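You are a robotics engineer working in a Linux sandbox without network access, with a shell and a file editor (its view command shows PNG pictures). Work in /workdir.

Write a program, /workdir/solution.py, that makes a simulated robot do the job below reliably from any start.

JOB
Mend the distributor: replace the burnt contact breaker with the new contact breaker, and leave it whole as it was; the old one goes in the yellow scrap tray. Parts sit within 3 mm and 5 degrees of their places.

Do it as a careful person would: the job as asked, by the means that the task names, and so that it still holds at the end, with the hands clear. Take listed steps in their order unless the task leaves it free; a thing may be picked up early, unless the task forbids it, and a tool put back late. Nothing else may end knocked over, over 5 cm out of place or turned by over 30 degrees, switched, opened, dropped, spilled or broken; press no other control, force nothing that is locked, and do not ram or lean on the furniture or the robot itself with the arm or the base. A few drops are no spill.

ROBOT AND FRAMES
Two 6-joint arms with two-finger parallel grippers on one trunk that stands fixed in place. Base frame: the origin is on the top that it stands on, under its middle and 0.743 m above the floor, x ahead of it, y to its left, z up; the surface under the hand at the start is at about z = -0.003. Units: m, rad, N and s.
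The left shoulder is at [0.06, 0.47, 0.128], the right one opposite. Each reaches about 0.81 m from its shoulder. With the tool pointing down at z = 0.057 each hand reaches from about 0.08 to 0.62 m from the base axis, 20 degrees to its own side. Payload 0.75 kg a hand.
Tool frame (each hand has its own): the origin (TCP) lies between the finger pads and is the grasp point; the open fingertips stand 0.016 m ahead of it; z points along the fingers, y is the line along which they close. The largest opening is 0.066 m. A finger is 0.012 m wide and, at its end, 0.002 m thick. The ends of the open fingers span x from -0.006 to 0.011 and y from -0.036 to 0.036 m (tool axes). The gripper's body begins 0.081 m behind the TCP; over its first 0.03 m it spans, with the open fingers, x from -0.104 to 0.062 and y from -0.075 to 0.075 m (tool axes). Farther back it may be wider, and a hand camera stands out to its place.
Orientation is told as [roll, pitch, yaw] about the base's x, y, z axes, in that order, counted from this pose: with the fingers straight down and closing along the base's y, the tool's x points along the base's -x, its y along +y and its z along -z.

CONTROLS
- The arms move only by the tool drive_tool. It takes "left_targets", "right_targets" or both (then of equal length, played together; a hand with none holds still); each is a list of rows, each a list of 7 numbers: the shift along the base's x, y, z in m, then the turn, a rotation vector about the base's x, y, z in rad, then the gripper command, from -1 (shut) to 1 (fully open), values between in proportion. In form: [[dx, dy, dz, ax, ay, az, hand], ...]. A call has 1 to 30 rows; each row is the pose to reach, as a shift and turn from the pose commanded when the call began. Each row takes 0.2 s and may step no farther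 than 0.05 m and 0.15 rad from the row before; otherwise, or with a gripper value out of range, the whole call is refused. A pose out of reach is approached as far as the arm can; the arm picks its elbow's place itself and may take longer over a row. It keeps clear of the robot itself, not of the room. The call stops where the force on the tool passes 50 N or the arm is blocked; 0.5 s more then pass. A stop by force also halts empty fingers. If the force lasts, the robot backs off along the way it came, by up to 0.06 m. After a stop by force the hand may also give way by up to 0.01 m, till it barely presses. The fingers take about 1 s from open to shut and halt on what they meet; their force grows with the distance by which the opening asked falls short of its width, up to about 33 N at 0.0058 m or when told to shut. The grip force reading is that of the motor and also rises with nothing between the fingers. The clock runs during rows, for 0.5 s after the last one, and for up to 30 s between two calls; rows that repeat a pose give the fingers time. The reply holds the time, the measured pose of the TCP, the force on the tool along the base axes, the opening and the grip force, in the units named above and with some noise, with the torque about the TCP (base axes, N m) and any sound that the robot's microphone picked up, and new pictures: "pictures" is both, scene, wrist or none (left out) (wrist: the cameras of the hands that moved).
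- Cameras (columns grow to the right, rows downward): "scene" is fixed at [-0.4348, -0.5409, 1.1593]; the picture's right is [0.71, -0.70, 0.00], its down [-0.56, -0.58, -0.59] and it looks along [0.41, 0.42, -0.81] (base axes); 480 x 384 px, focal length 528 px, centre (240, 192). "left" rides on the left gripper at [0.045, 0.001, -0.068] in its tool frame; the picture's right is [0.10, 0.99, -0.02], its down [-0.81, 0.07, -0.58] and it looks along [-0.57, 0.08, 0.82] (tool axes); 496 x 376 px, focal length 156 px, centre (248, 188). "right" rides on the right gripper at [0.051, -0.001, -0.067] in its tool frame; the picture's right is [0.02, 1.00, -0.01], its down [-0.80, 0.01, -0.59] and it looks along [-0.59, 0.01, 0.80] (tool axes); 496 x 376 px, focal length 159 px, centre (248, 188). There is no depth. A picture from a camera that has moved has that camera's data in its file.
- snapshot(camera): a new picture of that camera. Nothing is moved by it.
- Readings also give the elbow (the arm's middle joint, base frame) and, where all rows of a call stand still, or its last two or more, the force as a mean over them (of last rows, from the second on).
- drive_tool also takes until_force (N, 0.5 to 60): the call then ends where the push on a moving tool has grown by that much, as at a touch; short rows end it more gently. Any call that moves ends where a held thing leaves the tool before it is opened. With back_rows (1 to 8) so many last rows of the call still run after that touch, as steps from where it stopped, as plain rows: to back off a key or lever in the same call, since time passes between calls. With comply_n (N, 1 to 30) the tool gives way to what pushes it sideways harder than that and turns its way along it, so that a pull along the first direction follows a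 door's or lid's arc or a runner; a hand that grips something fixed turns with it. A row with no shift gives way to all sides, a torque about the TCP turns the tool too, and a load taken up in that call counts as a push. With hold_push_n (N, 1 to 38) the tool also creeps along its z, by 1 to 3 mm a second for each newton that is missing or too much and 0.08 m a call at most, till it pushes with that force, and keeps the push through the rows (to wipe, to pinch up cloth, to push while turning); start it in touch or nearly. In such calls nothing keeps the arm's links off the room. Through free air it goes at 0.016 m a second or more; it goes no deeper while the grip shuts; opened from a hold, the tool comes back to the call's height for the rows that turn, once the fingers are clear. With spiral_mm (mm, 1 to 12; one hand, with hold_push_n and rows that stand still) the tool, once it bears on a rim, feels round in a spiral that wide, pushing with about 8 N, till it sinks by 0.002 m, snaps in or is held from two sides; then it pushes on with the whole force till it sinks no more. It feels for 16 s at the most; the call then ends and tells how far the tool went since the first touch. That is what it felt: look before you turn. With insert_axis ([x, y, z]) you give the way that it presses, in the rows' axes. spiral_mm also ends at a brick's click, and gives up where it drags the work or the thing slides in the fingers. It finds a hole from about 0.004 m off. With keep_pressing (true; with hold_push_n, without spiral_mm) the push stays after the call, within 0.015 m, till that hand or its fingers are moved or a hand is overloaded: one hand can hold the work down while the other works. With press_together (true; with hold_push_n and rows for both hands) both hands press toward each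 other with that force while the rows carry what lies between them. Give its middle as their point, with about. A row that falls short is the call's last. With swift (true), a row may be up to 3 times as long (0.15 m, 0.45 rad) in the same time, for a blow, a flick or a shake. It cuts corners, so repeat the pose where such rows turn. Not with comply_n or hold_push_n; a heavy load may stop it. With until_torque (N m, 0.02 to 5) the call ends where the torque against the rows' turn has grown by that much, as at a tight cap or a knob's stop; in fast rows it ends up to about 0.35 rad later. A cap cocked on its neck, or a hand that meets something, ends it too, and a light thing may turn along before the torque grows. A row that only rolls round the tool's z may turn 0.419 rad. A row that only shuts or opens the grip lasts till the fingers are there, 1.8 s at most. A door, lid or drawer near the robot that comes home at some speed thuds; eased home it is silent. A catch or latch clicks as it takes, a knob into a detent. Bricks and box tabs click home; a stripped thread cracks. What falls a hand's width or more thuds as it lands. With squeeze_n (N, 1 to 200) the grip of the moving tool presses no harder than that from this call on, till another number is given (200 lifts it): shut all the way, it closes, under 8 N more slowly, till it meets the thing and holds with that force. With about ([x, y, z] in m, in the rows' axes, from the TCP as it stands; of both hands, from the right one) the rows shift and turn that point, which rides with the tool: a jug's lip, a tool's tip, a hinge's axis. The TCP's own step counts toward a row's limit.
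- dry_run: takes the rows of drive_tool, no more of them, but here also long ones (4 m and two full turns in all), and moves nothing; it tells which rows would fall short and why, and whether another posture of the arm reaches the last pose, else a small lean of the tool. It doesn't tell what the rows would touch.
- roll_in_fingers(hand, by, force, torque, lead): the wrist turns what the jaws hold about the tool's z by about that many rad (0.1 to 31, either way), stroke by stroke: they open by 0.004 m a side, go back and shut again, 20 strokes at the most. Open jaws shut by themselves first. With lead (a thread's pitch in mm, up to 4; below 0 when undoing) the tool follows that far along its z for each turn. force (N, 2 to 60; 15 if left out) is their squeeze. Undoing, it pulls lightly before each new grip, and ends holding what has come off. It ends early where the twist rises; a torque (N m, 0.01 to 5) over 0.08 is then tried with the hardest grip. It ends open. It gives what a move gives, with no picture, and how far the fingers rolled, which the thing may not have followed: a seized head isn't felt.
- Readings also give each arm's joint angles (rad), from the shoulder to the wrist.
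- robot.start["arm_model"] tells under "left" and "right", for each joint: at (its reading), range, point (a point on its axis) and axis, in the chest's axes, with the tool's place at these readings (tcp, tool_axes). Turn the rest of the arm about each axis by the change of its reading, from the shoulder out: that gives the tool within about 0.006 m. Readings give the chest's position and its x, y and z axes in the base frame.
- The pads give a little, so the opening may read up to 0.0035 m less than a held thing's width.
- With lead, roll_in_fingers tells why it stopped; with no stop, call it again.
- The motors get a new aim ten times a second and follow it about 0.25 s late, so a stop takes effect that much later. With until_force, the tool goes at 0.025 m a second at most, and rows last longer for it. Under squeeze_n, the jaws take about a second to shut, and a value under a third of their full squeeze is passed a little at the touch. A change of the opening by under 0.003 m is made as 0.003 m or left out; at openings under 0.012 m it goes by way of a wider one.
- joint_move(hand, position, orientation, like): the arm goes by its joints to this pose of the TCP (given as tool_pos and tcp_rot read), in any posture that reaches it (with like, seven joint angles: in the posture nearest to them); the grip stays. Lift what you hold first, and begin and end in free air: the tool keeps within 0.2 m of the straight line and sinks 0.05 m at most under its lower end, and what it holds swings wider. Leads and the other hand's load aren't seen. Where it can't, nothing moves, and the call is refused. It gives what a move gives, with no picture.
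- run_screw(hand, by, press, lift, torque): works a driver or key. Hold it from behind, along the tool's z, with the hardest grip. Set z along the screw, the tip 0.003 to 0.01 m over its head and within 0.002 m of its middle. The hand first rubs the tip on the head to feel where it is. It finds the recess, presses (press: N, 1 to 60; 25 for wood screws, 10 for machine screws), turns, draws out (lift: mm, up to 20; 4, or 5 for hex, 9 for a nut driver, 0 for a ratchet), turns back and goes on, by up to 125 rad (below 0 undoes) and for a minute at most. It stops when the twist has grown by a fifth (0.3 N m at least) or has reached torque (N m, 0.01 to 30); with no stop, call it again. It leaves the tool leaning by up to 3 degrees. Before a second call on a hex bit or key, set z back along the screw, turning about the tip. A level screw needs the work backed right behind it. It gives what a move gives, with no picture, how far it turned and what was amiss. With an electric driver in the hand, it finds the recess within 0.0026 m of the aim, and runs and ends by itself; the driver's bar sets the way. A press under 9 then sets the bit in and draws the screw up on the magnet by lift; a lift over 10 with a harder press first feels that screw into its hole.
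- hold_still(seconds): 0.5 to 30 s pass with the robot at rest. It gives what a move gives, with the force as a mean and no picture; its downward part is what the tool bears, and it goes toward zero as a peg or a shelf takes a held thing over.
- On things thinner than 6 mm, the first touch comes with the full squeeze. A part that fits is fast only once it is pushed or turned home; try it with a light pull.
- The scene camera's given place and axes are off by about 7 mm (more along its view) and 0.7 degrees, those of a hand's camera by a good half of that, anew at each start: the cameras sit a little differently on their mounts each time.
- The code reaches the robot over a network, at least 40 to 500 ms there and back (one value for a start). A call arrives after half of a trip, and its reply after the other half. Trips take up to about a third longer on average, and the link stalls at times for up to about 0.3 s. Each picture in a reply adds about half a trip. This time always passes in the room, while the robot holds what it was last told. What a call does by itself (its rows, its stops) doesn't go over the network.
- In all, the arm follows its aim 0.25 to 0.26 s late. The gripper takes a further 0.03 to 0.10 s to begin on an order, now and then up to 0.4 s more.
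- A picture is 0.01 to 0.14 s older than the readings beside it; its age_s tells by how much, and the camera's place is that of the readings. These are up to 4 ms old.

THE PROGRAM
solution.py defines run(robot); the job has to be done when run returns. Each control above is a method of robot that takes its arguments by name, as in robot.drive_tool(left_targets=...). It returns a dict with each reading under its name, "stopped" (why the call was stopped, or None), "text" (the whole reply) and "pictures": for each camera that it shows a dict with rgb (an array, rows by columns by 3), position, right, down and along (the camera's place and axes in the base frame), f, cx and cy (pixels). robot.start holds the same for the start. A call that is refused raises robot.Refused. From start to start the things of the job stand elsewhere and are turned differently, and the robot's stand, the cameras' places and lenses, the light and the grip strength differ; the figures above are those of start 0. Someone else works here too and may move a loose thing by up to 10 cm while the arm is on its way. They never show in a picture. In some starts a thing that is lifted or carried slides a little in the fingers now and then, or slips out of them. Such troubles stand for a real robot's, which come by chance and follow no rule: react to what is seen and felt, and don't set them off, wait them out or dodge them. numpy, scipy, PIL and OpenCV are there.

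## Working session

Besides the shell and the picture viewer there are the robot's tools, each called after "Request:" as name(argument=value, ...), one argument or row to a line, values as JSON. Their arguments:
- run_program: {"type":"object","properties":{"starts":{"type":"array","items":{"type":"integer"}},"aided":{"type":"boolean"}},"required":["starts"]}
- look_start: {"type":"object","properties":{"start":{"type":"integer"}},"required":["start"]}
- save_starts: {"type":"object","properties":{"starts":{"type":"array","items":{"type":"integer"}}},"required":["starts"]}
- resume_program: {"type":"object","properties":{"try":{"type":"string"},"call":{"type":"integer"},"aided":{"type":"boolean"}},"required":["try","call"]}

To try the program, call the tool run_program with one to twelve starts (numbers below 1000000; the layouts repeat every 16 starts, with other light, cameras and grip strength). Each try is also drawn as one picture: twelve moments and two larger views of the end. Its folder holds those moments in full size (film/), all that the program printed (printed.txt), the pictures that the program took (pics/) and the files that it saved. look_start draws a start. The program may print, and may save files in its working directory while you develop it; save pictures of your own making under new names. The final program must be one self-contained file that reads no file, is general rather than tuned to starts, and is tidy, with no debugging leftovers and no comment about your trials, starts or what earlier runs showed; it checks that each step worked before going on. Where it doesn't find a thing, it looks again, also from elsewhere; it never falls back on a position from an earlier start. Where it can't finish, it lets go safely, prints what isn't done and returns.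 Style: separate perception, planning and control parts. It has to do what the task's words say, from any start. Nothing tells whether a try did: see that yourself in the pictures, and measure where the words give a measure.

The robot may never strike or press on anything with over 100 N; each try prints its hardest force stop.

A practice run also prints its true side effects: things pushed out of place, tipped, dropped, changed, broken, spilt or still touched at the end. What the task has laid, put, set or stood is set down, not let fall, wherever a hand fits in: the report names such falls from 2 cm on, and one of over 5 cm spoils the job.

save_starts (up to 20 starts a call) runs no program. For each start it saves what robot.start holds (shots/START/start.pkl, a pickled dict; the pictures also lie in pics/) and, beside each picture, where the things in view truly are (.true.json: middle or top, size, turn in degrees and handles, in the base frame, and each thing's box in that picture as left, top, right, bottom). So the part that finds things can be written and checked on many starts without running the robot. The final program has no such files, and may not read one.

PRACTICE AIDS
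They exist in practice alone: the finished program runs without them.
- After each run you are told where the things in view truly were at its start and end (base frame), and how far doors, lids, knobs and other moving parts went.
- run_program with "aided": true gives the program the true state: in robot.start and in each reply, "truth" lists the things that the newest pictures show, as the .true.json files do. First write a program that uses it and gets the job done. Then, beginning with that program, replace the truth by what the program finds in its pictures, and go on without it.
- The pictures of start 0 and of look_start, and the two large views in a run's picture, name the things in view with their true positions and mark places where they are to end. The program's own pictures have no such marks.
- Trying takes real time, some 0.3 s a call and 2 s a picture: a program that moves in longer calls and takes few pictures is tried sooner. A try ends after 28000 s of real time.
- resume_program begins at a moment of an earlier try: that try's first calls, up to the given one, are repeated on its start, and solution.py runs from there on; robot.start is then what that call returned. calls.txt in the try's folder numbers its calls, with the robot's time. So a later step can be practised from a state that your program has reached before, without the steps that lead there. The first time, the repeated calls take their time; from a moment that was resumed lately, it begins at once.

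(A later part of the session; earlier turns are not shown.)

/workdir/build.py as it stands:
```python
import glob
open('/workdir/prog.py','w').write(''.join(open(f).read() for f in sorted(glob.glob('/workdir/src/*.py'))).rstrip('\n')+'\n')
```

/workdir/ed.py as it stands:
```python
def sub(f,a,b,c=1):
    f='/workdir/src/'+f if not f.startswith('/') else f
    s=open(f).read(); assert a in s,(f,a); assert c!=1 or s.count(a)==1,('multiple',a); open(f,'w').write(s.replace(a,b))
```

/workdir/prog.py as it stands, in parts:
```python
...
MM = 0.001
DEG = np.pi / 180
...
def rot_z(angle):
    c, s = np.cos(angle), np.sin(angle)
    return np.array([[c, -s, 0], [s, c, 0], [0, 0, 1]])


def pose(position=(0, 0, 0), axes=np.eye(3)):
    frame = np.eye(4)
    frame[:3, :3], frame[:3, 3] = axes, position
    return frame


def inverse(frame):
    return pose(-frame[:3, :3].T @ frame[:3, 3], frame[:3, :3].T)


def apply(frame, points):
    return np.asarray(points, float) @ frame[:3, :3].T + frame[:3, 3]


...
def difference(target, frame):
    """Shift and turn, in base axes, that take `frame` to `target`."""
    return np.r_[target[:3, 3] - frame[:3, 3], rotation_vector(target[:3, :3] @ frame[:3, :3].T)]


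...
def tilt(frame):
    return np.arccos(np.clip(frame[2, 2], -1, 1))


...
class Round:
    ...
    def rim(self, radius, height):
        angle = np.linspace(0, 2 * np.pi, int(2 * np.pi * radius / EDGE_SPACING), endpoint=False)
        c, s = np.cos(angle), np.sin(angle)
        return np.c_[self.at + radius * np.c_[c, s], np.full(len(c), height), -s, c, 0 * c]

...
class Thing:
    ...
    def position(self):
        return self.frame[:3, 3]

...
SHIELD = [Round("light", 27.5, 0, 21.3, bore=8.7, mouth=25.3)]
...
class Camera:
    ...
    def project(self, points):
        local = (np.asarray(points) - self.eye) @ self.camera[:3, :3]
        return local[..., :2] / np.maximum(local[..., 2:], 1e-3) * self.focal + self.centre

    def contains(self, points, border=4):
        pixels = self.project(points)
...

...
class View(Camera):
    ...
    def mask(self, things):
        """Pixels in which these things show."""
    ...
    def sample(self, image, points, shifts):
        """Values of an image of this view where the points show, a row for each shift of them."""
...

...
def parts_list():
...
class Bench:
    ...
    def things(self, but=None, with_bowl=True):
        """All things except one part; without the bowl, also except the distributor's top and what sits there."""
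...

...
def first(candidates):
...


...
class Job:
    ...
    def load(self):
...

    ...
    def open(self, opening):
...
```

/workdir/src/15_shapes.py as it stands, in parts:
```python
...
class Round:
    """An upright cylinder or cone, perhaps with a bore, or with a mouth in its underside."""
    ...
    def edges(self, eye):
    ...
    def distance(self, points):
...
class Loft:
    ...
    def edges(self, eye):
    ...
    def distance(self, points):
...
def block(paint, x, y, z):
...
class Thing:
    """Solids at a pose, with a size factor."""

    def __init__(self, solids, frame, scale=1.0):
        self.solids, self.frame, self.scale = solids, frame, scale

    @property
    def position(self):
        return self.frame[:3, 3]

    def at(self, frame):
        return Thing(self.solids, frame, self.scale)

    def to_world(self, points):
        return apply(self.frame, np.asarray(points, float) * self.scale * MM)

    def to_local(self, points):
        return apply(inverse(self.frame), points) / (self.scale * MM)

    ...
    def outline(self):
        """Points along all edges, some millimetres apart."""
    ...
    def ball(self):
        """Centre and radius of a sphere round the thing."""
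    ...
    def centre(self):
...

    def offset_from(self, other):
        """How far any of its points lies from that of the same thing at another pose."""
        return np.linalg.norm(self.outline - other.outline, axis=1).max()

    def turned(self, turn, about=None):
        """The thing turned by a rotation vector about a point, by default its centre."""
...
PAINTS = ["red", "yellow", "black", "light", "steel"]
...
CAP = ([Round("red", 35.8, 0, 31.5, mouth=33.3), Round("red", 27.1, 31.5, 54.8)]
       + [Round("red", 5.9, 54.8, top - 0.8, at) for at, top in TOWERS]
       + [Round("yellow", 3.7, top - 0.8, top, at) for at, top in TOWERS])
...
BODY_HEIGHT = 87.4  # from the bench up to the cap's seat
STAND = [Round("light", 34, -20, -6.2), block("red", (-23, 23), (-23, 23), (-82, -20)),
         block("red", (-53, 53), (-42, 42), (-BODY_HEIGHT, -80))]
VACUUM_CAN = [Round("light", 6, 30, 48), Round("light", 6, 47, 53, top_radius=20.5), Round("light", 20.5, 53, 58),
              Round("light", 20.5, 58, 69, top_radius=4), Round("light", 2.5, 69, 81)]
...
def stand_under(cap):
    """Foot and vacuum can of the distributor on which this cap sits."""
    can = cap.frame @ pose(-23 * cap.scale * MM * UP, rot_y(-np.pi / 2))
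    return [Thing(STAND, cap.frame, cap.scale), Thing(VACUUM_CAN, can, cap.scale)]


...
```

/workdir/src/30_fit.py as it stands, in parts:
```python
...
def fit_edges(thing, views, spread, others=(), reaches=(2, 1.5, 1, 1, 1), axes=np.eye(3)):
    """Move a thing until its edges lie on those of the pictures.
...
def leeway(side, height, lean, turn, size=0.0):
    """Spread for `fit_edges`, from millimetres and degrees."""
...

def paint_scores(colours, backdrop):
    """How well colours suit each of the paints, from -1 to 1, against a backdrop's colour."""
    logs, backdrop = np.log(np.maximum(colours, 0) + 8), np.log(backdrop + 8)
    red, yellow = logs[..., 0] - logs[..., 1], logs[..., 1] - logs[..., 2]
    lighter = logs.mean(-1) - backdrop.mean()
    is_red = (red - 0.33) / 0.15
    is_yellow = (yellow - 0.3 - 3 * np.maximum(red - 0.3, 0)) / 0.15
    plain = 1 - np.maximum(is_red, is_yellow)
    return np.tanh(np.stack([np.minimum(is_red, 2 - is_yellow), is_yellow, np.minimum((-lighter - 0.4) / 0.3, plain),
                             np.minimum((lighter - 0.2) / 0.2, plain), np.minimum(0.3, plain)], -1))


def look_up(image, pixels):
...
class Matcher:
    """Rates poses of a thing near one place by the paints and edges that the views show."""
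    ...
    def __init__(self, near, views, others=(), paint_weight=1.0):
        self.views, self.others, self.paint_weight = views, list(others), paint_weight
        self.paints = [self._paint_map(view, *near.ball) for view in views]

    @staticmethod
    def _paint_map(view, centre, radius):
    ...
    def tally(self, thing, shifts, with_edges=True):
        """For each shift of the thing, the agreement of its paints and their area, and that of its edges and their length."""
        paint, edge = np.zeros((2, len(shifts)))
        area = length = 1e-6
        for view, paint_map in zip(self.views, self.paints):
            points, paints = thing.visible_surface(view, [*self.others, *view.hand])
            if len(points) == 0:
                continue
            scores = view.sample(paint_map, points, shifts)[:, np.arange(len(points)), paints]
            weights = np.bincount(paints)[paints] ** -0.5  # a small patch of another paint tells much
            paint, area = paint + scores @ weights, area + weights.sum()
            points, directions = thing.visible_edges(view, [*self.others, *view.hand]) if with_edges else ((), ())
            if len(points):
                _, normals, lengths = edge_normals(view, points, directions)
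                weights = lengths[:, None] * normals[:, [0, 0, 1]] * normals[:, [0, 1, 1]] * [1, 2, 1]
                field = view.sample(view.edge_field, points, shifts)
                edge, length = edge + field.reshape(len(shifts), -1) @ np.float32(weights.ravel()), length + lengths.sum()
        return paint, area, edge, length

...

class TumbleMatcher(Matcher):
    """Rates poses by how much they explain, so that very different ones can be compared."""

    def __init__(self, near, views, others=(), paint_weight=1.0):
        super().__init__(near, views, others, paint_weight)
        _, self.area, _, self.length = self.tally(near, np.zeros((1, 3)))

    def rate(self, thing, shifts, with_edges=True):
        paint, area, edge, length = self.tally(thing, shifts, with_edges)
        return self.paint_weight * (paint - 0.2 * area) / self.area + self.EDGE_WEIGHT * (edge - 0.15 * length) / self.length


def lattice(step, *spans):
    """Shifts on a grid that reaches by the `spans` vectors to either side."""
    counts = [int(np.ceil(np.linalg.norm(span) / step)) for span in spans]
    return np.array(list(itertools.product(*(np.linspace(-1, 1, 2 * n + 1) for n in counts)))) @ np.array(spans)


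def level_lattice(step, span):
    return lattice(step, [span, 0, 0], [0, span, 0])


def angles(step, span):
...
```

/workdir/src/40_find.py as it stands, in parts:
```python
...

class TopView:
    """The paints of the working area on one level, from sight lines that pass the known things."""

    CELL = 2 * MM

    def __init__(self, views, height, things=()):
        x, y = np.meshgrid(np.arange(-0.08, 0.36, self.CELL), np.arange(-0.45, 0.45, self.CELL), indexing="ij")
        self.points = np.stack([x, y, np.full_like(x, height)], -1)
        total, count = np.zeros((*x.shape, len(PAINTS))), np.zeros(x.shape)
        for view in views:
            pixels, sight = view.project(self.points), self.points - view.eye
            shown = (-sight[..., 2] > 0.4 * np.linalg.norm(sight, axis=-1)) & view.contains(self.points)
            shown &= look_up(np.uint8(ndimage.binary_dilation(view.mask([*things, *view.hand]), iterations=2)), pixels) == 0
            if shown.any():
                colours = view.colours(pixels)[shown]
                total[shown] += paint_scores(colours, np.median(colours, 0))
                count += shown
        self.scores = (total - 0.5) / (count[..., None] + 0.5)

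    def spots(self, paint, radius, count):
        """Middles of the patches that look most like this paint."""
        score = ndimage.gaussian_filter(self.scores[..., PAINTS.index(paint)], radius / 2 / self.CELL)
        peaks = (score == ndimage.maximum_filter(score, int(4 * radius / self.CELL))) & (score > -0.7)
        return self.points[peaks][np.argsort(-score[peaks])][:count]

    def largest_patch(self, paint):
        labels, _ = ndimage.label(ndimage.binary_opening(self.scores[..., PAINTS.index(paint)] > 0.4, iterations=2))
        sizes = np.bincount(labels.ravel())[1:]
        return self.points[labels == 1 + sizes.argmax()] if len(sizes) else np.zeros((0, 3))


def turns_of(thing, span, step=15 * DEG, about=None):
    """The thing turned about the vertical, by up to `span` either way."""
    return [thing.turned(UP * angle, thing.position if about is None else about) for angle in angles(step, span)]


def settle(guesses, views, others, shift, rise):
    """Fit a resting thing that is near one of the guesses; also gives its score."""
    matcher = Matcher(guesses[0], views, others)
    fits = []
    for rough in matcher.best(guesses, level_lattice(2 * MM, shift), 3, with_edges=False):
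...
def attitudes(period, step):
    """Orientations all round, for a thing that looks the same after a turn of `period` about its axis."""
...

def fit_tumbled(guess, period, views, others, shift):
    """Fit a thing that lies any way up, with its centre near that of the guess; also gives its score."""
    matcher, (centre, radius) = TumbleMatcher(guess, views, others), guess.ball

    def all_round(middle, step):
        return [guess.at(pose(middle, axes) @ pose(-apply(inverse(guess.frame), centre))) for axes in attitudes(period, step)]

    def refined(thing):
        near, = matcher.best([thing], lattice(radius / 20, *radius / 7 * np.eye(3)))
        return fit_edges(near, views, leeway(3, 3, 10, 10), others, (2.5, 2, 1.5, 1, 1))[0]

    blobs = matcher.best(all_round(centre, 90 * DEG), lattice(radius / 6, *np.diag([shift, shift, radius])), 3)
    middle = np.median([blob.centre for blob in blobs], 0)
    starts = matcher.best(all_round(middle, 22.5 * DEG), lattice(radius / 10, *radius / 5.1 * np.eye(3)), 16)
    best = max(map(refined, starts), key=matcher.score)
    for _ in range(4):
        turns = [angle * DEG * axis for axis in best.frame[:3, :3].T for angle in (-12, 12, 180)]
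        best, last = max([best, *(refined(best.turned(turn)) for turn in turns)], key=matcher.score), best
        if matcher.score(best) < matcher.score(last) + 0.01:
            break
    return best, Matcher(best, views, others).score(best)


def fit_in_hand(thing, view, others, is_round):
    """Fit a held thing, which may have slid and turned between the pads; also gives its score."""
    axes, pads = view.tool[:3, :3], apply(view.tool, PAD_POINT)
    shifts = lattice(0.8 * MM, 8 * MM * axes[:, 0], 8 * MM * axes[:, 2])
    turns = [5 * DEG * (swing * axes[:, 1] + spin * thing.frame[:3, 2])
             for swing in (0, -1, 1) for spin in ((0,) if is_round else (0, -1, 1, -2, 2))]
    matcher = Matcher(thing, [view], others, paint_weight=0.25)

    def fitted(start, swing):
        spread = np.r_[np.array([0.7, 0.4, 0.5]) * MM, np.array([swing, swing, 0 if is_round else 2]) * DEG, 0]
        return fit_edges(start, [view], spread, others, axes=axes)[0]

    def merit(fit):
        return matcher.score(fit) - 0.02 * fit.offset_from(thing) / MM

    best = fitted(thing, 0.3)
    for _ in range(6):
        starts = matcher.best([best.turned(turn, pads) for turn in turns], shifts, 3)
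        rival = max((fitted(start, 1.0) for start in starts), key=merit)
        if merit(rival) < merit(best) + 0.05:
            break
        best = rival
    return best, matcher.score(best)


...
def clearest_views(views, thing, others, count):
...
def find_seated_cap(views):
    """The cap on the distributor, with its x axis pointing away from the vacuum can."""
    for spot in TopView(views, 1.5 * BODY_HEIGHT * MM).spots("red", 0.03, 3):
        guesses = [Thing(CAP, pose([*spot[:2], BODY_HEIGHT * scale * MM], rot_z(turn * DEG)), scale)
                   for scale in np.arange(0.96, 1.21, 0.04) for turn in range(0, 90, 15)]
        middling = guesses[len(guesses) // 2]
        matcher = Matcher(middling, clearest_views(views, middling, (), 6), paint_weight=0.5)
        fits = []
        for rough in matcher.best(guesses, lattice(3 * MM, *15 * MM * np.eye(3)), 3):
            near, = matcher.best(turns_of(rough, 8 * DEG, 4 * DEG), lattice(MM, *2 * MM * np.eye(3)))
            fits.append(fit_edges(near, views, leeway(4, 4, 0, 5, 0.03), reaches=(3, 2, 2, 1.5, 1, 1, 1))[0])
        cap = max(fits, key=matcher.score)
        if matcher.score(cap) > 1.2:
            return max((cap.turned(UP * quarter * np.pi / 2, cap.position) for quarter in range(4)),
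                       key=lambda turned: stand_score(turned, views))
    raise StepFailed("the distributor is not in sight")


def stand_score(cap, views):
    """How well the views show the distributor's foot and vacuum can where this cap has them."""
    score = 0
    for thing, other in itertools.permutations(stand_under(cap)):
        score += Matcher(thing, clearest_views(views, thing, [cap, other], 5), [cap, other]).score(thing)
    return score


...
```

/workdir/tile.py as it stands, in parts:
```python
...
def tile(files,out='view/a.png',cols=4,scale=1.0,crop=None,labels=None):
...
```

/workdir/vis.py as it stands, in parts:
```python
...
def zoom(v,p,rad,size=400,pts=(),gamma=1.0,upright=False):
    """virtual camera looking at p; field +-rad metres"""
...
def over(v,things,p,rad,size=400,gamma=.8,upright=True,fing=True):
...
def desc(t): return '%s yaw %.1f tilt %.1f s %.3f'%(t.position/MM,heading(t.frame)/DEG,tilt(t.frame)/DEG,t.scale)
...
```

```bash
cd /workdir && cat > e1.py <<'E'
from ed import sub
# shapes
sub('15_shapes.py','''STAND = [Round("light", 34, -20, -6.2), block("red", (-23, 23), (-23, 23), (-82, -20)),
         block("red", (-53, 53), (-42, 42), (-BODY_HEIGHT, -80))]
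''','''PEDESTAL = [Round("light", 34, -20, -6.2), block("red", (-23, 23), (-23, 23), (-82, -20))]
FOOT_PLATE = [block("red", (-53, 53), (-42, 42), (-BODY_HEIGHT, -80))]
''')
sub('15_shapes.py','''    """Foot and vacuum can of the distributor on which this cap sits."""''','''    """Foot plate, pedestal and vacuum can of the distributor on which this cap sits."""''')
sub('15_shapes.py','''    return [Thing(STAND, cap.frame, cap.scale), Thing(VACUUM_CAN, can, cap.scale)]''',
'''    return [Thing(solids, frame, cap.scale)
            for solids, frame in ((FOOT_PLATE, cap.frame), (PEDESTAL, cap.frame), (VACUUM_CAN, can))]''')
sub('15_shapes.py','''    def offset_from(self, other):''','''    @property
    def lowest(self):
        return self.outline[:, 2].min()

    def offset_from(self, other):''')
sub('40_find.py','''    score = 0
    for thing, other in itertools.permutations(stand_under(cap)):
        score += Matcher(thing, clearest_views(views, thing, [cap, other], 5), [cap, other]).score(thing)
    return score''','''    plate, pedestal, can = stand_under(cap)
    return sum(Matcher(thing, clearest_views(views, thing, others, 5), others).score(thing)
               for thing, others in ((plate, [cap, pedestal, can]), (can, [cap, pedestal])))''')
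s=open('src/40_find.py').read()
a=s.index('class TopView'); b=s.index('    def largest_patch')
s=s[:a]+'''class TopView:
    """The colours of the working area on one level, from sight lines that pass the known things."""

    CELL = 2 * MM

    def __init__(self, views, height, things=()):
        x, y = np.meshgrid(np.arange(-0.08, 0.36, self.CELL), np.arange(-0.45, 0.45, self.CELL), indexing="ij")
        self.points = np.stack([x, y, np.full_like(x, height)], -1)
        scores, tints, count = (np.zeros((*x.shape, depth)) for depth in (len(PAINTS), 3, 1))
        for view in views:
            pixels, sight = view.project(self.points), self.points - view.eye
            covered = ndimage.binary_dilation(view.mask([*things, *view.hand]), iterations=2)
            shown = ((-sight[..., 2] > 0.4 * np.linalg.norm(sight, axis=-1)) & view.contains(self.points)
                     & (look_up(np.uint8(covered), pixels) == 0))
            if shown.any():
                colours = view.colours(pixels)[shown]
                backdrop = np.median(colours, 0)
                scores[shown] += paint_scores(colours, backdrop)
                tints[shown] += log_colours(colours) - log_colours(backdrop)
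                count[shown] += 1
        self.scores, self.tints = (scores - 0.5) / (count + 0.5), tints / np.maximum(count, 1)
        self.certainty = np.minimum(count / 4, 1)

    def _blurred(self, image, width):
        return cv2.GaussianBlur(image, (0, 0), width / self.CELL).reshape(image.shape)

    def _peaks(self, score, spacing, least):
        peaks = (score == ndimage.maximum_filter(score, int(2 * spacing / self.CELL))) & (score > least)
        return list(self.points[peaks][np.argsort(-score[peaks])])

    def spots(self, paint, radius):
        """Middles of the patches of this paint, the clearest first."""
        return self._peaks(self._blurred(self.scores[..., PAINTS.index(paint)], radius / 2), 2 * radius, -0.7)

    def new_spots(self, earlier, radius):
        """Middles of the patches that an earlier top view does not show, the clearest first."""
        change, certainty = self.tints - earlier.tints, self.certainty
        change -= self._blurred(change * certainty, 2 * radius) / self._blurred(certainty + 1e-6, 2 * radius)
        change -= change.mean(-1, keepdims=True) / 2  # shadows come and go
        score = self._blurred(np.linalg.norm(change * certainty, axis=-1), radius / 3)
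        return self._peaks(score, 1.25 * radius, 0.1)

'''+s[b:]
s=s.replace('.spots("red", 0.03, 3):','.spots("red", 0.03)[:3]:')
a=s.index('def fit_tumbled'); b=s.index('def fit_in_hand')
s=s[:a]+'''def fit_tumbled(guess, period, views, others, doubt):
    """Fit a thing that lies any way up somewhere near a guess; `doubt` tells how unlikely a pose is."""
    matcher, (centre, radius) = TumbleMatcher(guess, views, others), guess.ball
    centred = pose(-apply(inverse(guess.frame), centre))

    def all_round(middle, step):
        return [guess.at(pose(middle, axes) @ centred) for axes in attitudes(period, step)]

    def refined(thing):
        near, = matcher.best([thing], lattice(radius / 20, *radius / 7 * np.eye(3)))
        return fit_edges(near, views, leeway(3, 3, 10, 10), others, (2.5, 2, 1.5, 1, 1))[0]

    def merit(thing):
        return matcher.score(thing) - doubt(thing)

    blobs = matcher.best(all_round(centre, 90 * DEG), lattice(radius / 6, *np.diag([30, 30, 24]) * MM), 3)
    middle = np.median([blob.centre for blob in blobs], 0)
    starts = matcher.best(all_round(middle, 22.5 * DEG), lattice(radius / 10, *radius / 5.1 * np.eye(3)), 16)
    best = max(map(refined, [guess, *starts]), key=merit)
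    for _ in range(4):
        turns = [angle * DEG * axis for axis in best.frame[:3, :3].T for angle in (-12, 12, 180)]
        best, last = max([best, *(refined(best.turned(turn)) for turn in turns)], key=merit), best
        if merit(best) < merit(last) + 0.01:
            break
    return best


'''+s[b:]
open('src/40_find.py','w').write(s)
sub('30_fit.py','''def paint_scores(colours, backdrop):''','''def log_colours(colours):
    return np.log(np.maximum(colours, 0) + 8)


def paint_scores(colours, backdrop):''')
sub('30_fit.py','''    logs, backdrop = np.log(np.maximum(colours, 0) + 8), np.log(backdrop + 8)
''','''    logs = log_colours(colours)
''')
sub('30_fit.py','logs.mean(-1) - backdrop.mean()','logs.mean(-1) - log_colours(backdrop).mean()')
E
python e1.py && python build.py && cat t47.py | head -3 && cat > t52.py <<'E'
from vis import *
job,V,out=pickle.load(open('runs/026_start11/drop.pkl','rb'))
name,tag,th,others,views,t=out[-1]; th=Thing(CAP,th.frame,th.scale); print(name,t)
rng=np.random.default_rng(0); ims=[]
for k in range(2):
    g=th.at(pose([*(th.centre[:2]+rng.uniform(-.008,.008,2)),job.bench.floor]))
    f=fit_tumbled(g,np.pi/2,views,others,lambda t:0); m=TumbleMatcher(g,views,others); t2=fit_edges(th,views,leeway(3,3,10,10),others,(4,3,3,2,2,1,1))[0]
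    print(desc(f),m.score(f),desc(t2),m.score(t2))
    ims+=[over(v,[f],th.centre,.08,300) for v in views]
ims+=[over(v,[t2],th.centre,.08,300) for v in views]
tile(ims,'view/a.png',4)
E
python t52.py
```

```text
from vis import *
import sys,time
S={p.name:p for p in parts_list()}; rng=np.random.default_rng(0); ims=[]
cap {'name': 'distributor cap', 'centre': [0.192, 0.287, 0.025], 'size': [0.079, 0.079, 0.082], 'yaw': 148.0, 'tilt': 106, 'foot_top_z': [-0.039, 0.089]}
[209.18 290.48  44.46] yaw 113.0 tilt 169.2 s 1.051 0.837314763674344 [227.19 314.39  37.02] yaw 24.5 tilt 106.6 s 1.051 1.4853880531219992
[210.01 289.48  43.76] yaw -74.9 tilt 165.8 s 1.051 0.8214368326447627 [227.19 314.39  37.02] yaw 24.5 tilt 106.6 s 1.051 1.4834983897756984
```

View /workdir/view/a.png

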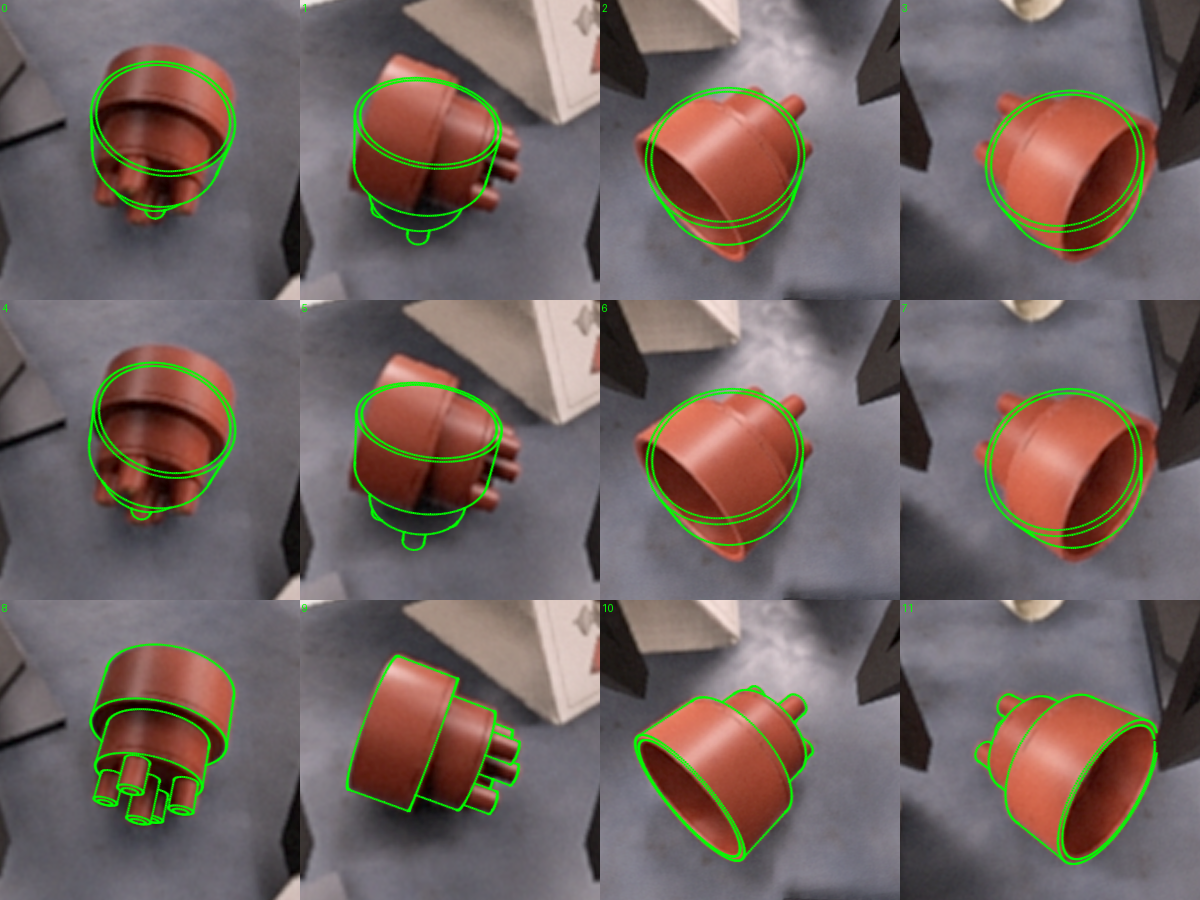

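```bash
cd /workdir && cat > e2.py <<'E'
from ed import sub
sub('15_shapes.py','''    @property
    def lowest(self):''','''    @property
    def centroid(self):
        grid = np.array(list(itertools.product(*np.linspace(*self.bounds, 16).T)))
        return self.to_world(grid[np.min([solid.distance(grid) for solid in self.solids], 0) < 0].mean(0))

    @property
    def lowest(self):''')
sub('30_fit.py','''        self.paints = [self._paint_map(view, *near.ball) for view in views]
''','''        self.paints = [self._paint_map(view, *near.ball) for view in views]
        self.edges = [view.edge_field for view in views]
''')
sub('30_fit.py','for view, paint_map in zip(self.views, self.paints):','for view, paint_map, edge_map in zip(self.views, self.paints, self.edges):')
sub('30_fit.py','view.sample(view.edge_field, points, shifts)','view.sample(edge_map, points, shifts)')
s=open('src/30_fit.py').read()
a=s.index('class TumbleMatcher'); b=s.index('def lattice')
s=s[:a]+'''class TumbleMatcher(Matcher):
    """Rates poses by how much they explain that the other things do not, so that very different ones compare."""

    CHANCE = 0.2, 0.15  # agreement of paints and of edges that tells nothing

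    def __init__(self, near, views, others, blur):
        super().__init__(near, views, others)
        _, self.area, _, self.length = Matcher(near, views).tally(near, np.zeros((1, 3)))
        for index, view in enumerate(views):
            width = blur * view.focal / np.linalg.norm(near.centre - view.eye)
            self.edges[index] = cv2.GaussianBlur(view.edge_field, (0, 0), max(width, 0.1))
            for paint, scores in zip(PAINTS, np.moveaxis(self.paints[index], 2, 0)):
                alike = view.mask([Thing([s for s in t.solids if s.paint == paint], t.frame, t.scale) for t in others])
                scores[alike] = np.minimum(scores[alike], 2 * self.CHANCE[0])

    def rate(self, thing, shifts, with_edges=True):
        paint, area, edge, length = self.tally(thing, shifts, with_edges)
        return ((paint - self.CHANCE[0] * area) / self.area
                + self.EDGE_WEIGHT * (edge - self.CHANCE[1] * length) / self.length)


'''+s[b:]
open('src/30_fit.py','w').write(s)
sub('40_find.py','''    matcher, (centre, radius) = TumbleMatcher(guess, views, others), guess.ball
    centred = pose(-apply(inverse(guess.frame), centre))
''','''    centre, radius = guess.centroid, guess.ball[1]
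    rough, matcher = (TumbleMatcher(guess, views, others, blur) for blur in (radius / 25, 0))
    centred = pose(-apply(inverse(guess.frame), centre))
''')
sub('40_find.py','blobs = matcher.best(','blobs = rough.best(')
sub('40_find.py','blob.centre for','blob.centroid for')
sub('40_find.py','starts = matcher.best(all_round','starts = rough.best(all_round')
sub('40_find.py','''        near, = matcher.best([thing], lattice(radius / 20, *radius / 7 * np.eye(3)))
        return fit_edges(near, views, leeway(3, 3, 10, 10), others, (2.5, 2, 1.5, 1, 1))[0]''','''        near, = rough.best([thing], lattice(radius / 20, *radius / 7 * np.eye(3)))
        return fit_edges(near, views, leeway(3, 3, 10, 10), others, (3, 2.5, 2, 1.5, 1, 1))[0]''')
E
python e2.py && python build.py && cat > t47.py <<'E'
from vis import *
import sys,time
S={p.name:p for p in parts_list()}; rng=np.random.default_rng(1); ims=[]
s=sys.argv[1]
job,V,out=pickle.load(open('runs/026_start%s/drop.pkl'%s,'rb'))
for name,tag,th,others,views,t in out:
  for k in range(2):
    p=S[name]; th=Thing(p.solids,th.frame,th.scale); g=th.at(pose([*(th.centre[:2]+rng.uniform(-.015,.015,2)),job.bench.floor],rot_z(rng.uniform(0,7)))); t0=time.time()
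    f=fit_tumbled(g,p.period,views,others,lambda t:0); m=TumbleMatcher(g,views,others,0); sc=Matcher(f,views,others).score(f); t0=time.time()-t0
    flips=[m.score(fit_edges(f.turned(np.pi*a),views,leeway(3,3,10,10),others)[0]) for a in f.frame[:3,:3].T]
    print(name,'%.0fs score %.2f ev %.2f'%(t0,sc,m.score(f)),'flips',np.array(flips),'dc',(f.centre-th.centre)/MM,'dr',difference(f.frame,th.frame)[3:]@th.frame[:3,:3]/DEG,'tilt %.0f true %d low %.1f'%(tilt(f.frame)/DEG,t['tilt'],(f.outline[:,2].min()-job.bench.floor)/MM),flush=True)
E
export OMP_NUM_THREADS=1 OPENBLAS_NUM_THREADS=1; (python t47.py 11 > a.txt 2>&1 & python t47.py 13 > b.txt 2>&1; wait); cat a.txt b.txt
```

```text
new breaker 46s score 1.93 ev 1.14 flips [ 0.94  0.01 -0.18] dc [-0.50  1.14 -1.46] dr [-2.72 -0.04  2.78] tilt 93 true 90 low -0.9
new breaker 44s score 1.93 ev 1.15 flips [ 0.95 -0.01 -0.21] dc [-0.48  1.14 -1.45] dr [-2.80  0.14  2.80] tilt 93 true 90 low -0.9
rotor arm 28s score 2.11 ev 1.11 flips [0.72 0.13 0.32] dc [-1.34 -1.65 -5.88] dr [3.19 1.43 1.33] tilt 88 true 90 low -1.2
rotor arm 27s score 2.11 ev 1.12 flips [0.74 0.15 0.34] dc [-1.35 -1.66 -5.89] dr [3.16 1.39 1.52] tilt 88 true 90 low -1.2
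dust shield 6s score 2.37 ev 1.67 flips [1.62 1.62 1.67] dc [-3.17  3.61 -1.90] dr [  5.18   1.54 -34.45] tilt 90 true 90 low -1.9
dust shield 5s score 2.37 ev 1.64 flips [1.59 1.59 1.64] dc [-3.17  3.61 -1.90] dr [  5.18   1.54 -34.45] tilt 90 true 90 low -1.9
cap 17s score 1.81 ev 0.83 flips [0.24 0.24 0.83] dc [  8.79  13.46 -24.39] dr [-77.61  13.81  48.89] tilt 168 true 106 low -29.5
cap 17s score 1.84 ev 0.85 flips [0.23 0.23 0.85] dc [ 11.67  13.32 -23.46] dr [  -1.28  -97.98 -105.48] tilt 167 true 106 low -28.6
rotor arm 31s score 2.45 ev 1.29 flips [0.85 0.26 0.33] dc [-1.13 -0.25 -3.65] dr [ 0.03 -2.91  2.35] tilt 89 true 90 low -1.4
rotor arm 31s score 2.45 ev 1.33 flips [0.87 0.25 0.33] dc [-1.13 -0.25 -3.64] dr [ 0.03 -2.91  2.34] tilt 89 true 90 low -1.4
dust shield 6s score 2.59 ev 1.90 flips [1.82 1.82 1.90] dc [ 0.62 -1.37 -1.68] dr [ -0.64  -0.71 -34.47] tilt 90 true 90 low -1.8
dust shield 5s score 2.59 ev 1.81 flips [1.73 1.73 1.81] dc [ 0.62 -1.37 -1.68] dr [ -0.64  -0.71 -34.47] tilt 90 true 90 low -1.8
cap 20s score 2.75 ev 1.54 flips [-0.08 -0.08  1.54] dc [ 1.59  0.50 -2.20] dr [ 1.63  1.69 85.07] tilt 108 true 109 low -2.2
cap 21s score 2.75 ev 1.54 flips [-0.08 -0.08  1.54] dc [ 1.58  0.52 -2.22] dr [ -1.74   1.63 -94.70] tilt 108 true 109 low -2.2
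```

```bash
cd /workdir && cat > t52.py <<'E'
from vis import *
job,V,out=pickle.load(open('runs/026_start11/drop.pkl','rb'))
name,tag,th,others,views,t=out[-1]; th=Thing(CAP,th.frame,th.scale); th=fit_edges(th,views,leeway(3,3,10,10),others,(4,3,3,2,2,1,1))[0]
guess=th.at(pose([*(th.centre[:2]),job.bench.floor])); centre,radius=guess.centroid,guess.ball[1]; period=np.pi/2
rough=TumbleMatcher(guess,views,others,radius/25);centred = pose(-apply(inverse(guess.frame), centre))
def all_round(middle, step): return [guess.at(pose(middle, axes) @ centred) for axes in attitudes(period, step)]
blobs = rough.best(all_round(centre, 90 * DEG), lattice(radius / 6, *np.diag([30, 30, 24]) * MM), 6)
z=np.zeros((1,3))
print('true',rough.score(th),rough.tally(th,z),rough.area,rough.length)
for b in blobs: print(tilt(b.frame)/DEG,(b.centroid-th.centroid)/MM,rough.score(b),rough.tally(b,z))
middle = np.median([blob.centroid for blob in blobs[:3]], 0)
for b in rough.best(all_round(middle, 22.5 * DEG), lattice(radius / 10, *radius / 5.1 * np.eye(3)), 24): print('%.0f %.0f'%(tilt(b.frame)/DEG,np.arccos(b.frame[:3,2]@th.frame[:3,2])/DEG),(b.centroid-th.centroid)/MM,rough.score(b))
E
python t52.py
```

```text
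true 1.0827786256129825 (array([66.11]), np.float64(72.20076557326568), array([435.34]), np.float64(1386.8326165784717)) 79.29558607612826 2108.8824678091
180.0 [ -0.67  -1.45 -16.40] 0.752044938237673 (array([64.86]), np.float64(75.50474434319563), array([246.58]), np.float64(1206.3100155520124))
90.0 [-0.67 -1.45 -8.40] 0.5129305943092871 (array([53.67]), np.float64(73.41001054993123), array([212.48]), np.float64(1341.7479564034684))
90.0 [-0.67 -1.59 -8.40] 0.4828123607350781 (array([52.74]), np.float64(73.39287279547018), array([206.90]), np.float64(1369.257418446814))
90.0 [ -0.67  -1.30 -24.40] 0.437978571234091 (array([46.76]), np.float64(72.49979441644658), array([212.69]), np.float64(1308.5820855484617))
90.0 [ -0.67  -1.45 -16.40] 0.3900046632882248 (array([45.08]), np.float64(76.56331905484689), array([220.92]), np.float64(1421.591962342201))
0.0 [-0.67 -1.45 -8.40] 0.35324603584858066 (array([37.69]), np.float64(80.00375528257243), array([359.02]), np.float64(2113.3958475073478))
180 73 [ -0.67  -1.45 -13.83] 0.7545751733504489
180 73 [ -0.67  -1.45 -13.83] 0.7547844340932658
180 73 [ -0.67  -1.45 -13.83] 0.7543263279278271
180 73 [ -0.67  -1.45 -13.83] 0.7516841506654242
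158 95 [ -0.69   3.94 -13.70] 0.7356519165058074
158 95 [ -0.67   3.99 -13.83] 0.7317941891027204
158 95 [ -0.67   3.99 -13.83] 0.7313361961336149
158 95 [ -0.69   3.94 -13.70] 0.7284319311638396
135 28 [-6.10 -6.88 -8.40] 0.6821422117316127
158 81 [-0.64  3.94 -8.27] 0.6947271225025872
158 81 [-0.64  3.94 -8.27] 0.6940977603427081
158 81 [-0.64  3.94 -8.27] 0.6962790513510503
135 28 [-6.03 -6.80 -8.30] 0.6766270817003149
158 81 [-0.64  3.94 -8.27] 0.6909357771841622
135 28 [-6.03 -6.80 -8.30] 0.671941338815372
112 12 [-0.56 -1.37 -2.91] 0.6600780135582258
135 28 [-6.03 -6.80 -8.30] 0.6710939004305725
158 89 [ -0.72  -1.45 -13.70] 0.6729007725688361
158 89 [ -0.72  -1.45 -13.70] 0.6733572363314495
112 13 [-0.60 -1.33 -2.91] 0.6726480949587935
158 89 [ -0.72  -1.45 -13.70] 0.671721256930704
158 89 [ -0.72  -1.45 -13.70] 0.6710892465885324
135 103 [-0.65 -1.55 -8.30] 0.666165722859031
112 12 [-0.56 -1.37 -2.91] 0.6640624765635018
```

```bash
cd /workdir && cat > e3.py <<'E'
from ed import sub
sub('30_fit.py','''    def __init__(self, near, views, others, blur):
        super().__init__(near, views, others)
''','''    def __init__(self, near, views, others, floor, blur):
        super().__init__(near, views, others)
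        self.floor = floor
''')
sub('30_fit.py','''        return ((paint - self.CHANCE[0] * area) / self.area
''','''        sunk = np.maximum(self.floor - 3 * MM - thing.lowest - shifts[:, 2], 0)
        return ((paint - self.CHANCE[0] * area) / self.area - 0.05 * sunk / MM
''')
sub('40_find.py','''def fit_tumbled(guess, period, views, others, doubt):
    """Fit a thing that lies any way up somewhere near a guess; `doubt` tells how unlikely a pose is."""''','''def fit_tumbled(guess, period, views, others, floor):
    """Fit a thing that lies any way up somewhere near a guess."""''')
sub('40_find.py','others, blur) for','others, floor, blur) for')
sub('40_find.py','''    def merit(thing):
        return matcher.score(thing) - doubt(thing)

''','')
sub('40_find.py','[guess, *starts]), key=merit)','[guess, *starts]), key=matcher.score)')
sub('40_find.py','for turn in turns)], key=merit), best\n        if merit(best) < merit(last) + 0.01:','for turn in turns)], key=matcher.score), best\n        if matcher.score(best) < matcher.score(last) + 0.01:')
sub('/workdir/t47.py','lambda t:0); m=TumbleMatcher(g,views,others,0)','job.bench.floor); m=TumbleMatcher(g,views,others,job.bench.floor,0)')
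E
python e3.py; python build.py; cat > t52.py <<'E'
from vis import *
ims=[]
for s in(11,13):
    job,V,out=pickle.load(open('runs/026_start%d/drop.pkl'%s,'rb'))
    name,tag,th,others,views,t=out[-2]; th=fit_tumbled(Thing(SHIELD,th.frame,th.scale),0,views,others,job.bench.floor)
    ims+=[zoom(v,th.centre,.04,320,upright=True) for v in views]+[over(views[1],[th],th.centre,.04,320)]
    name,tag,th,others,views,t=out[-1]; f=fit_tumbled(Thing(CAP,pose([*th.centre[:2],job.bench.floor]),th.scale),np.pi/2,views,others,job.bench.floor); print(desc(f))
tile(ims,'view/a.png',5)
E
python t52.py
```

```text
[227.30 314.41  36.70] yaw 25.2 tilt 106.1 s 1.051
[203.73 323.28  36.64] yaw -29.6 tilt 108.2 s 1.028
```

View /workdir/view/a.png

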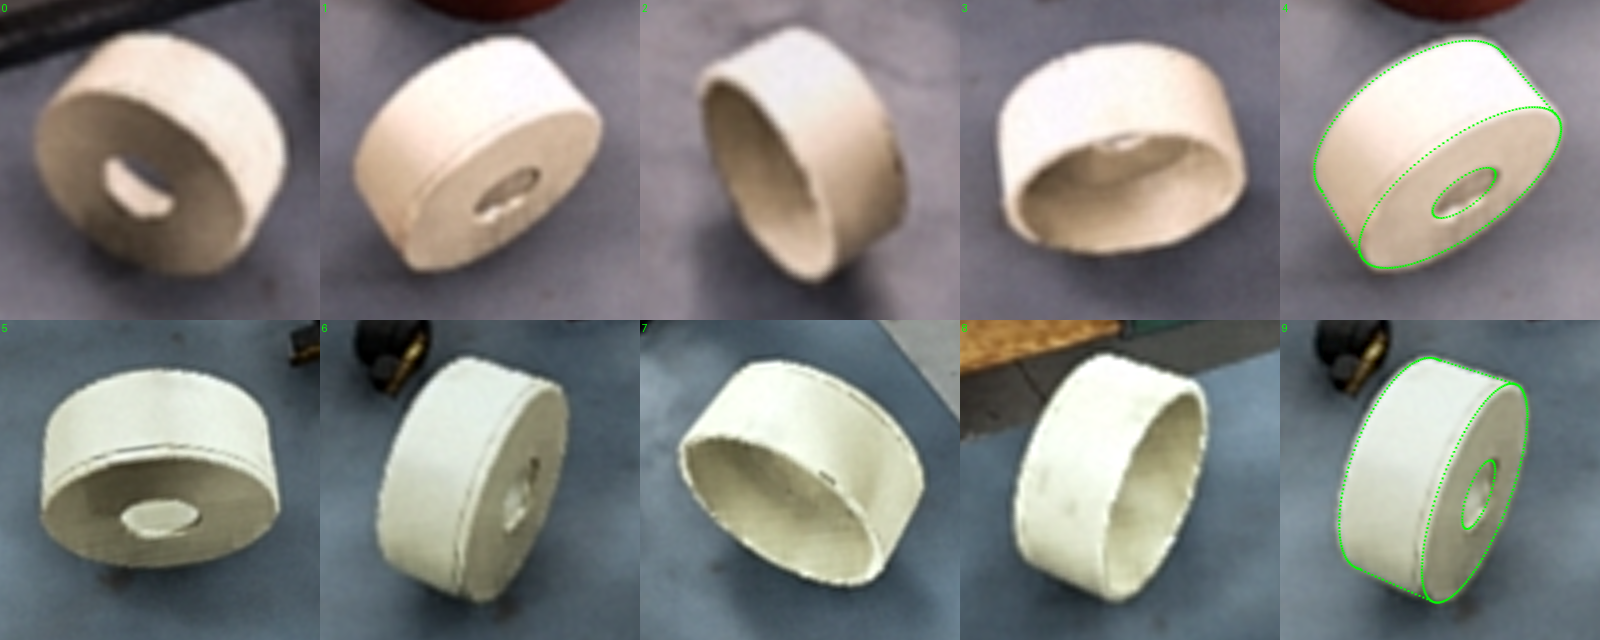

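```bash
cd /workdir && cat > t53.py <<'E'
from vis import *
cases=[]
for s in(11,13):
    job,V,out=pickle.load(open('runs/026_start%d/drop.pkl'%s,'rb'))
    name,tag,th,others,views,t=out[-2]; cases.append((fit_tumbled(Thing(SHIELD,th.frame,th.scale),0,views,others,job.bench.floor),others,views))
C=[c for c in pickle.load(open('moved.pkl','rb')) if c[2]=='dust shield']
for a,b in list(zip(C[::2],C[1::2]))[:10]: cases.append((a[3],a[4],[a[5],b[5]]))
def nomouth():
    w=Round("light",27.5,0,19.3,bore=25.3,covered=True); w.samples=w.rim(27.5,0); return w
M={'old':SHIELD,'hollow':[Round("light",27.5,0,20.4,bore=25.3,covered=True),Round("light",27.5,20.4,21.3,bore=8.7)],
 'seam':[Round("light",27.5,0,19.3,bore=25.3,covered=True),Round("light",27.5,19.3,21.3,bore=8.7)],
 'nomouth':[nomouth(),Round("light",27.5,20.4,21.3,bore=8.7)]}
for th,others,views in cases:
    r=[]
    for k,S in M.items():
        t=Thing(S,th.frame,th.scale); m=TumbleMatcher(t,views,others,-1,0)
        a,b=(fit_edges(x,views,leeway(3,3,10,10),others)[0] for x in(t,t.turned(np.pi*t.frame[:3,0]))); r.append('%s %.2f %+.2f dz %.1f'%(k,m.score(a),m.score(a)-m.score(b),(a.position-t.position)[2]/MM))
    print('%.0f z%.0f'%(tilt(th.frame)/DEG,th.position[2]/MM),' | '.join(r))
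E
python t53.py
```

```text
90 z20 old 1.56 +0.04 dz -0.0 | hollow 1.56 +0.07 dz 0.0 | seam 1.35 +0.04 dz 0.1 | nomouth 1.62 +0.06 dz 0.5
90 z20 old 1.79 +0.07 dz 0.0 | hollow 1.79 +0.07 dz 0.0 | seam 1.51 +0.04 dz 0.1 | nomouth 1.89 +0.06 dz 0.2
0 z88 old 1.47 +0.46 dz -0.7 | hollow 1.49 +0.48 dz -0.7 | seam 1.41 +0.40 dz -0.8 | nomouth 1.49 +0.21 dz -0.7
0 z-4 old 2.75 +0.65 dz -0.3 | hollow 2.87 +0.80 dz -0.3 | seam 2.76 +0.78 dz -0.2 | nomouth 2.87 +0.51 dz -0.3
0 z94 old 1.49 +0.26 dz -0.5 | hollow 1.51 +0.29 dz -0.5 | seam 1.44 +0.20 dz -0.4 | nomouth 1.51 +0.06 dz -0.5
0 z-5 old 2.80 +0.75 dz -0.1 | hollow 2.91 +0.89 dz -0.1 | seam 2.78 +0.88 dz -0.0 | nomouth 2.91 +0.58 dz -0.1
0 z86 old 1.60 +0.52 dz -0.4 | hollow 1.62 +0.55 dz -0.4 | seam 1.56 +0.47 dz -0.5 | nomouth 1.62 +0.27 dz -0.4
0 z-9 old 2.95 +0.74 dz -0.2 | hollow 3.07 +0.88 dz -0.2 | seam 3.01 +0.96 dz -0.1 | nomouth 3.07 +0.58 dz -0.2
0 z93 old 1.52 +0.40 dz -0.1 | hollow 1.54 +0.42 dz -0.1 | seam 1.46 +0.40 dz -0.2 | nomouth 1.54 +0.16 dz -0.1
0 z-7 old 2.71 +0.64 dz 0.1 | hollow 2.84 +0.80 dz 0.1 | seam 2.71 +0.78 dz 0.2 | nomouth 2.84 +0.53 dz 0.1
0 z107 old 1.53 +0.25 dz -0.7 | hollow 1.55 +0.22 dz -0.7 | seam 1.51 +0.22 dz -0.7 | nomouth 1.54 -0.05 dz -0.7
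0 z0 old 2.70 +0.68 dz -0.8 | hollow 2.83 +0.83 dz -0.8 | seam 2.64 +0.77 dz -0.7 | nomouth 2.83 +0.58 dz -0.8
```

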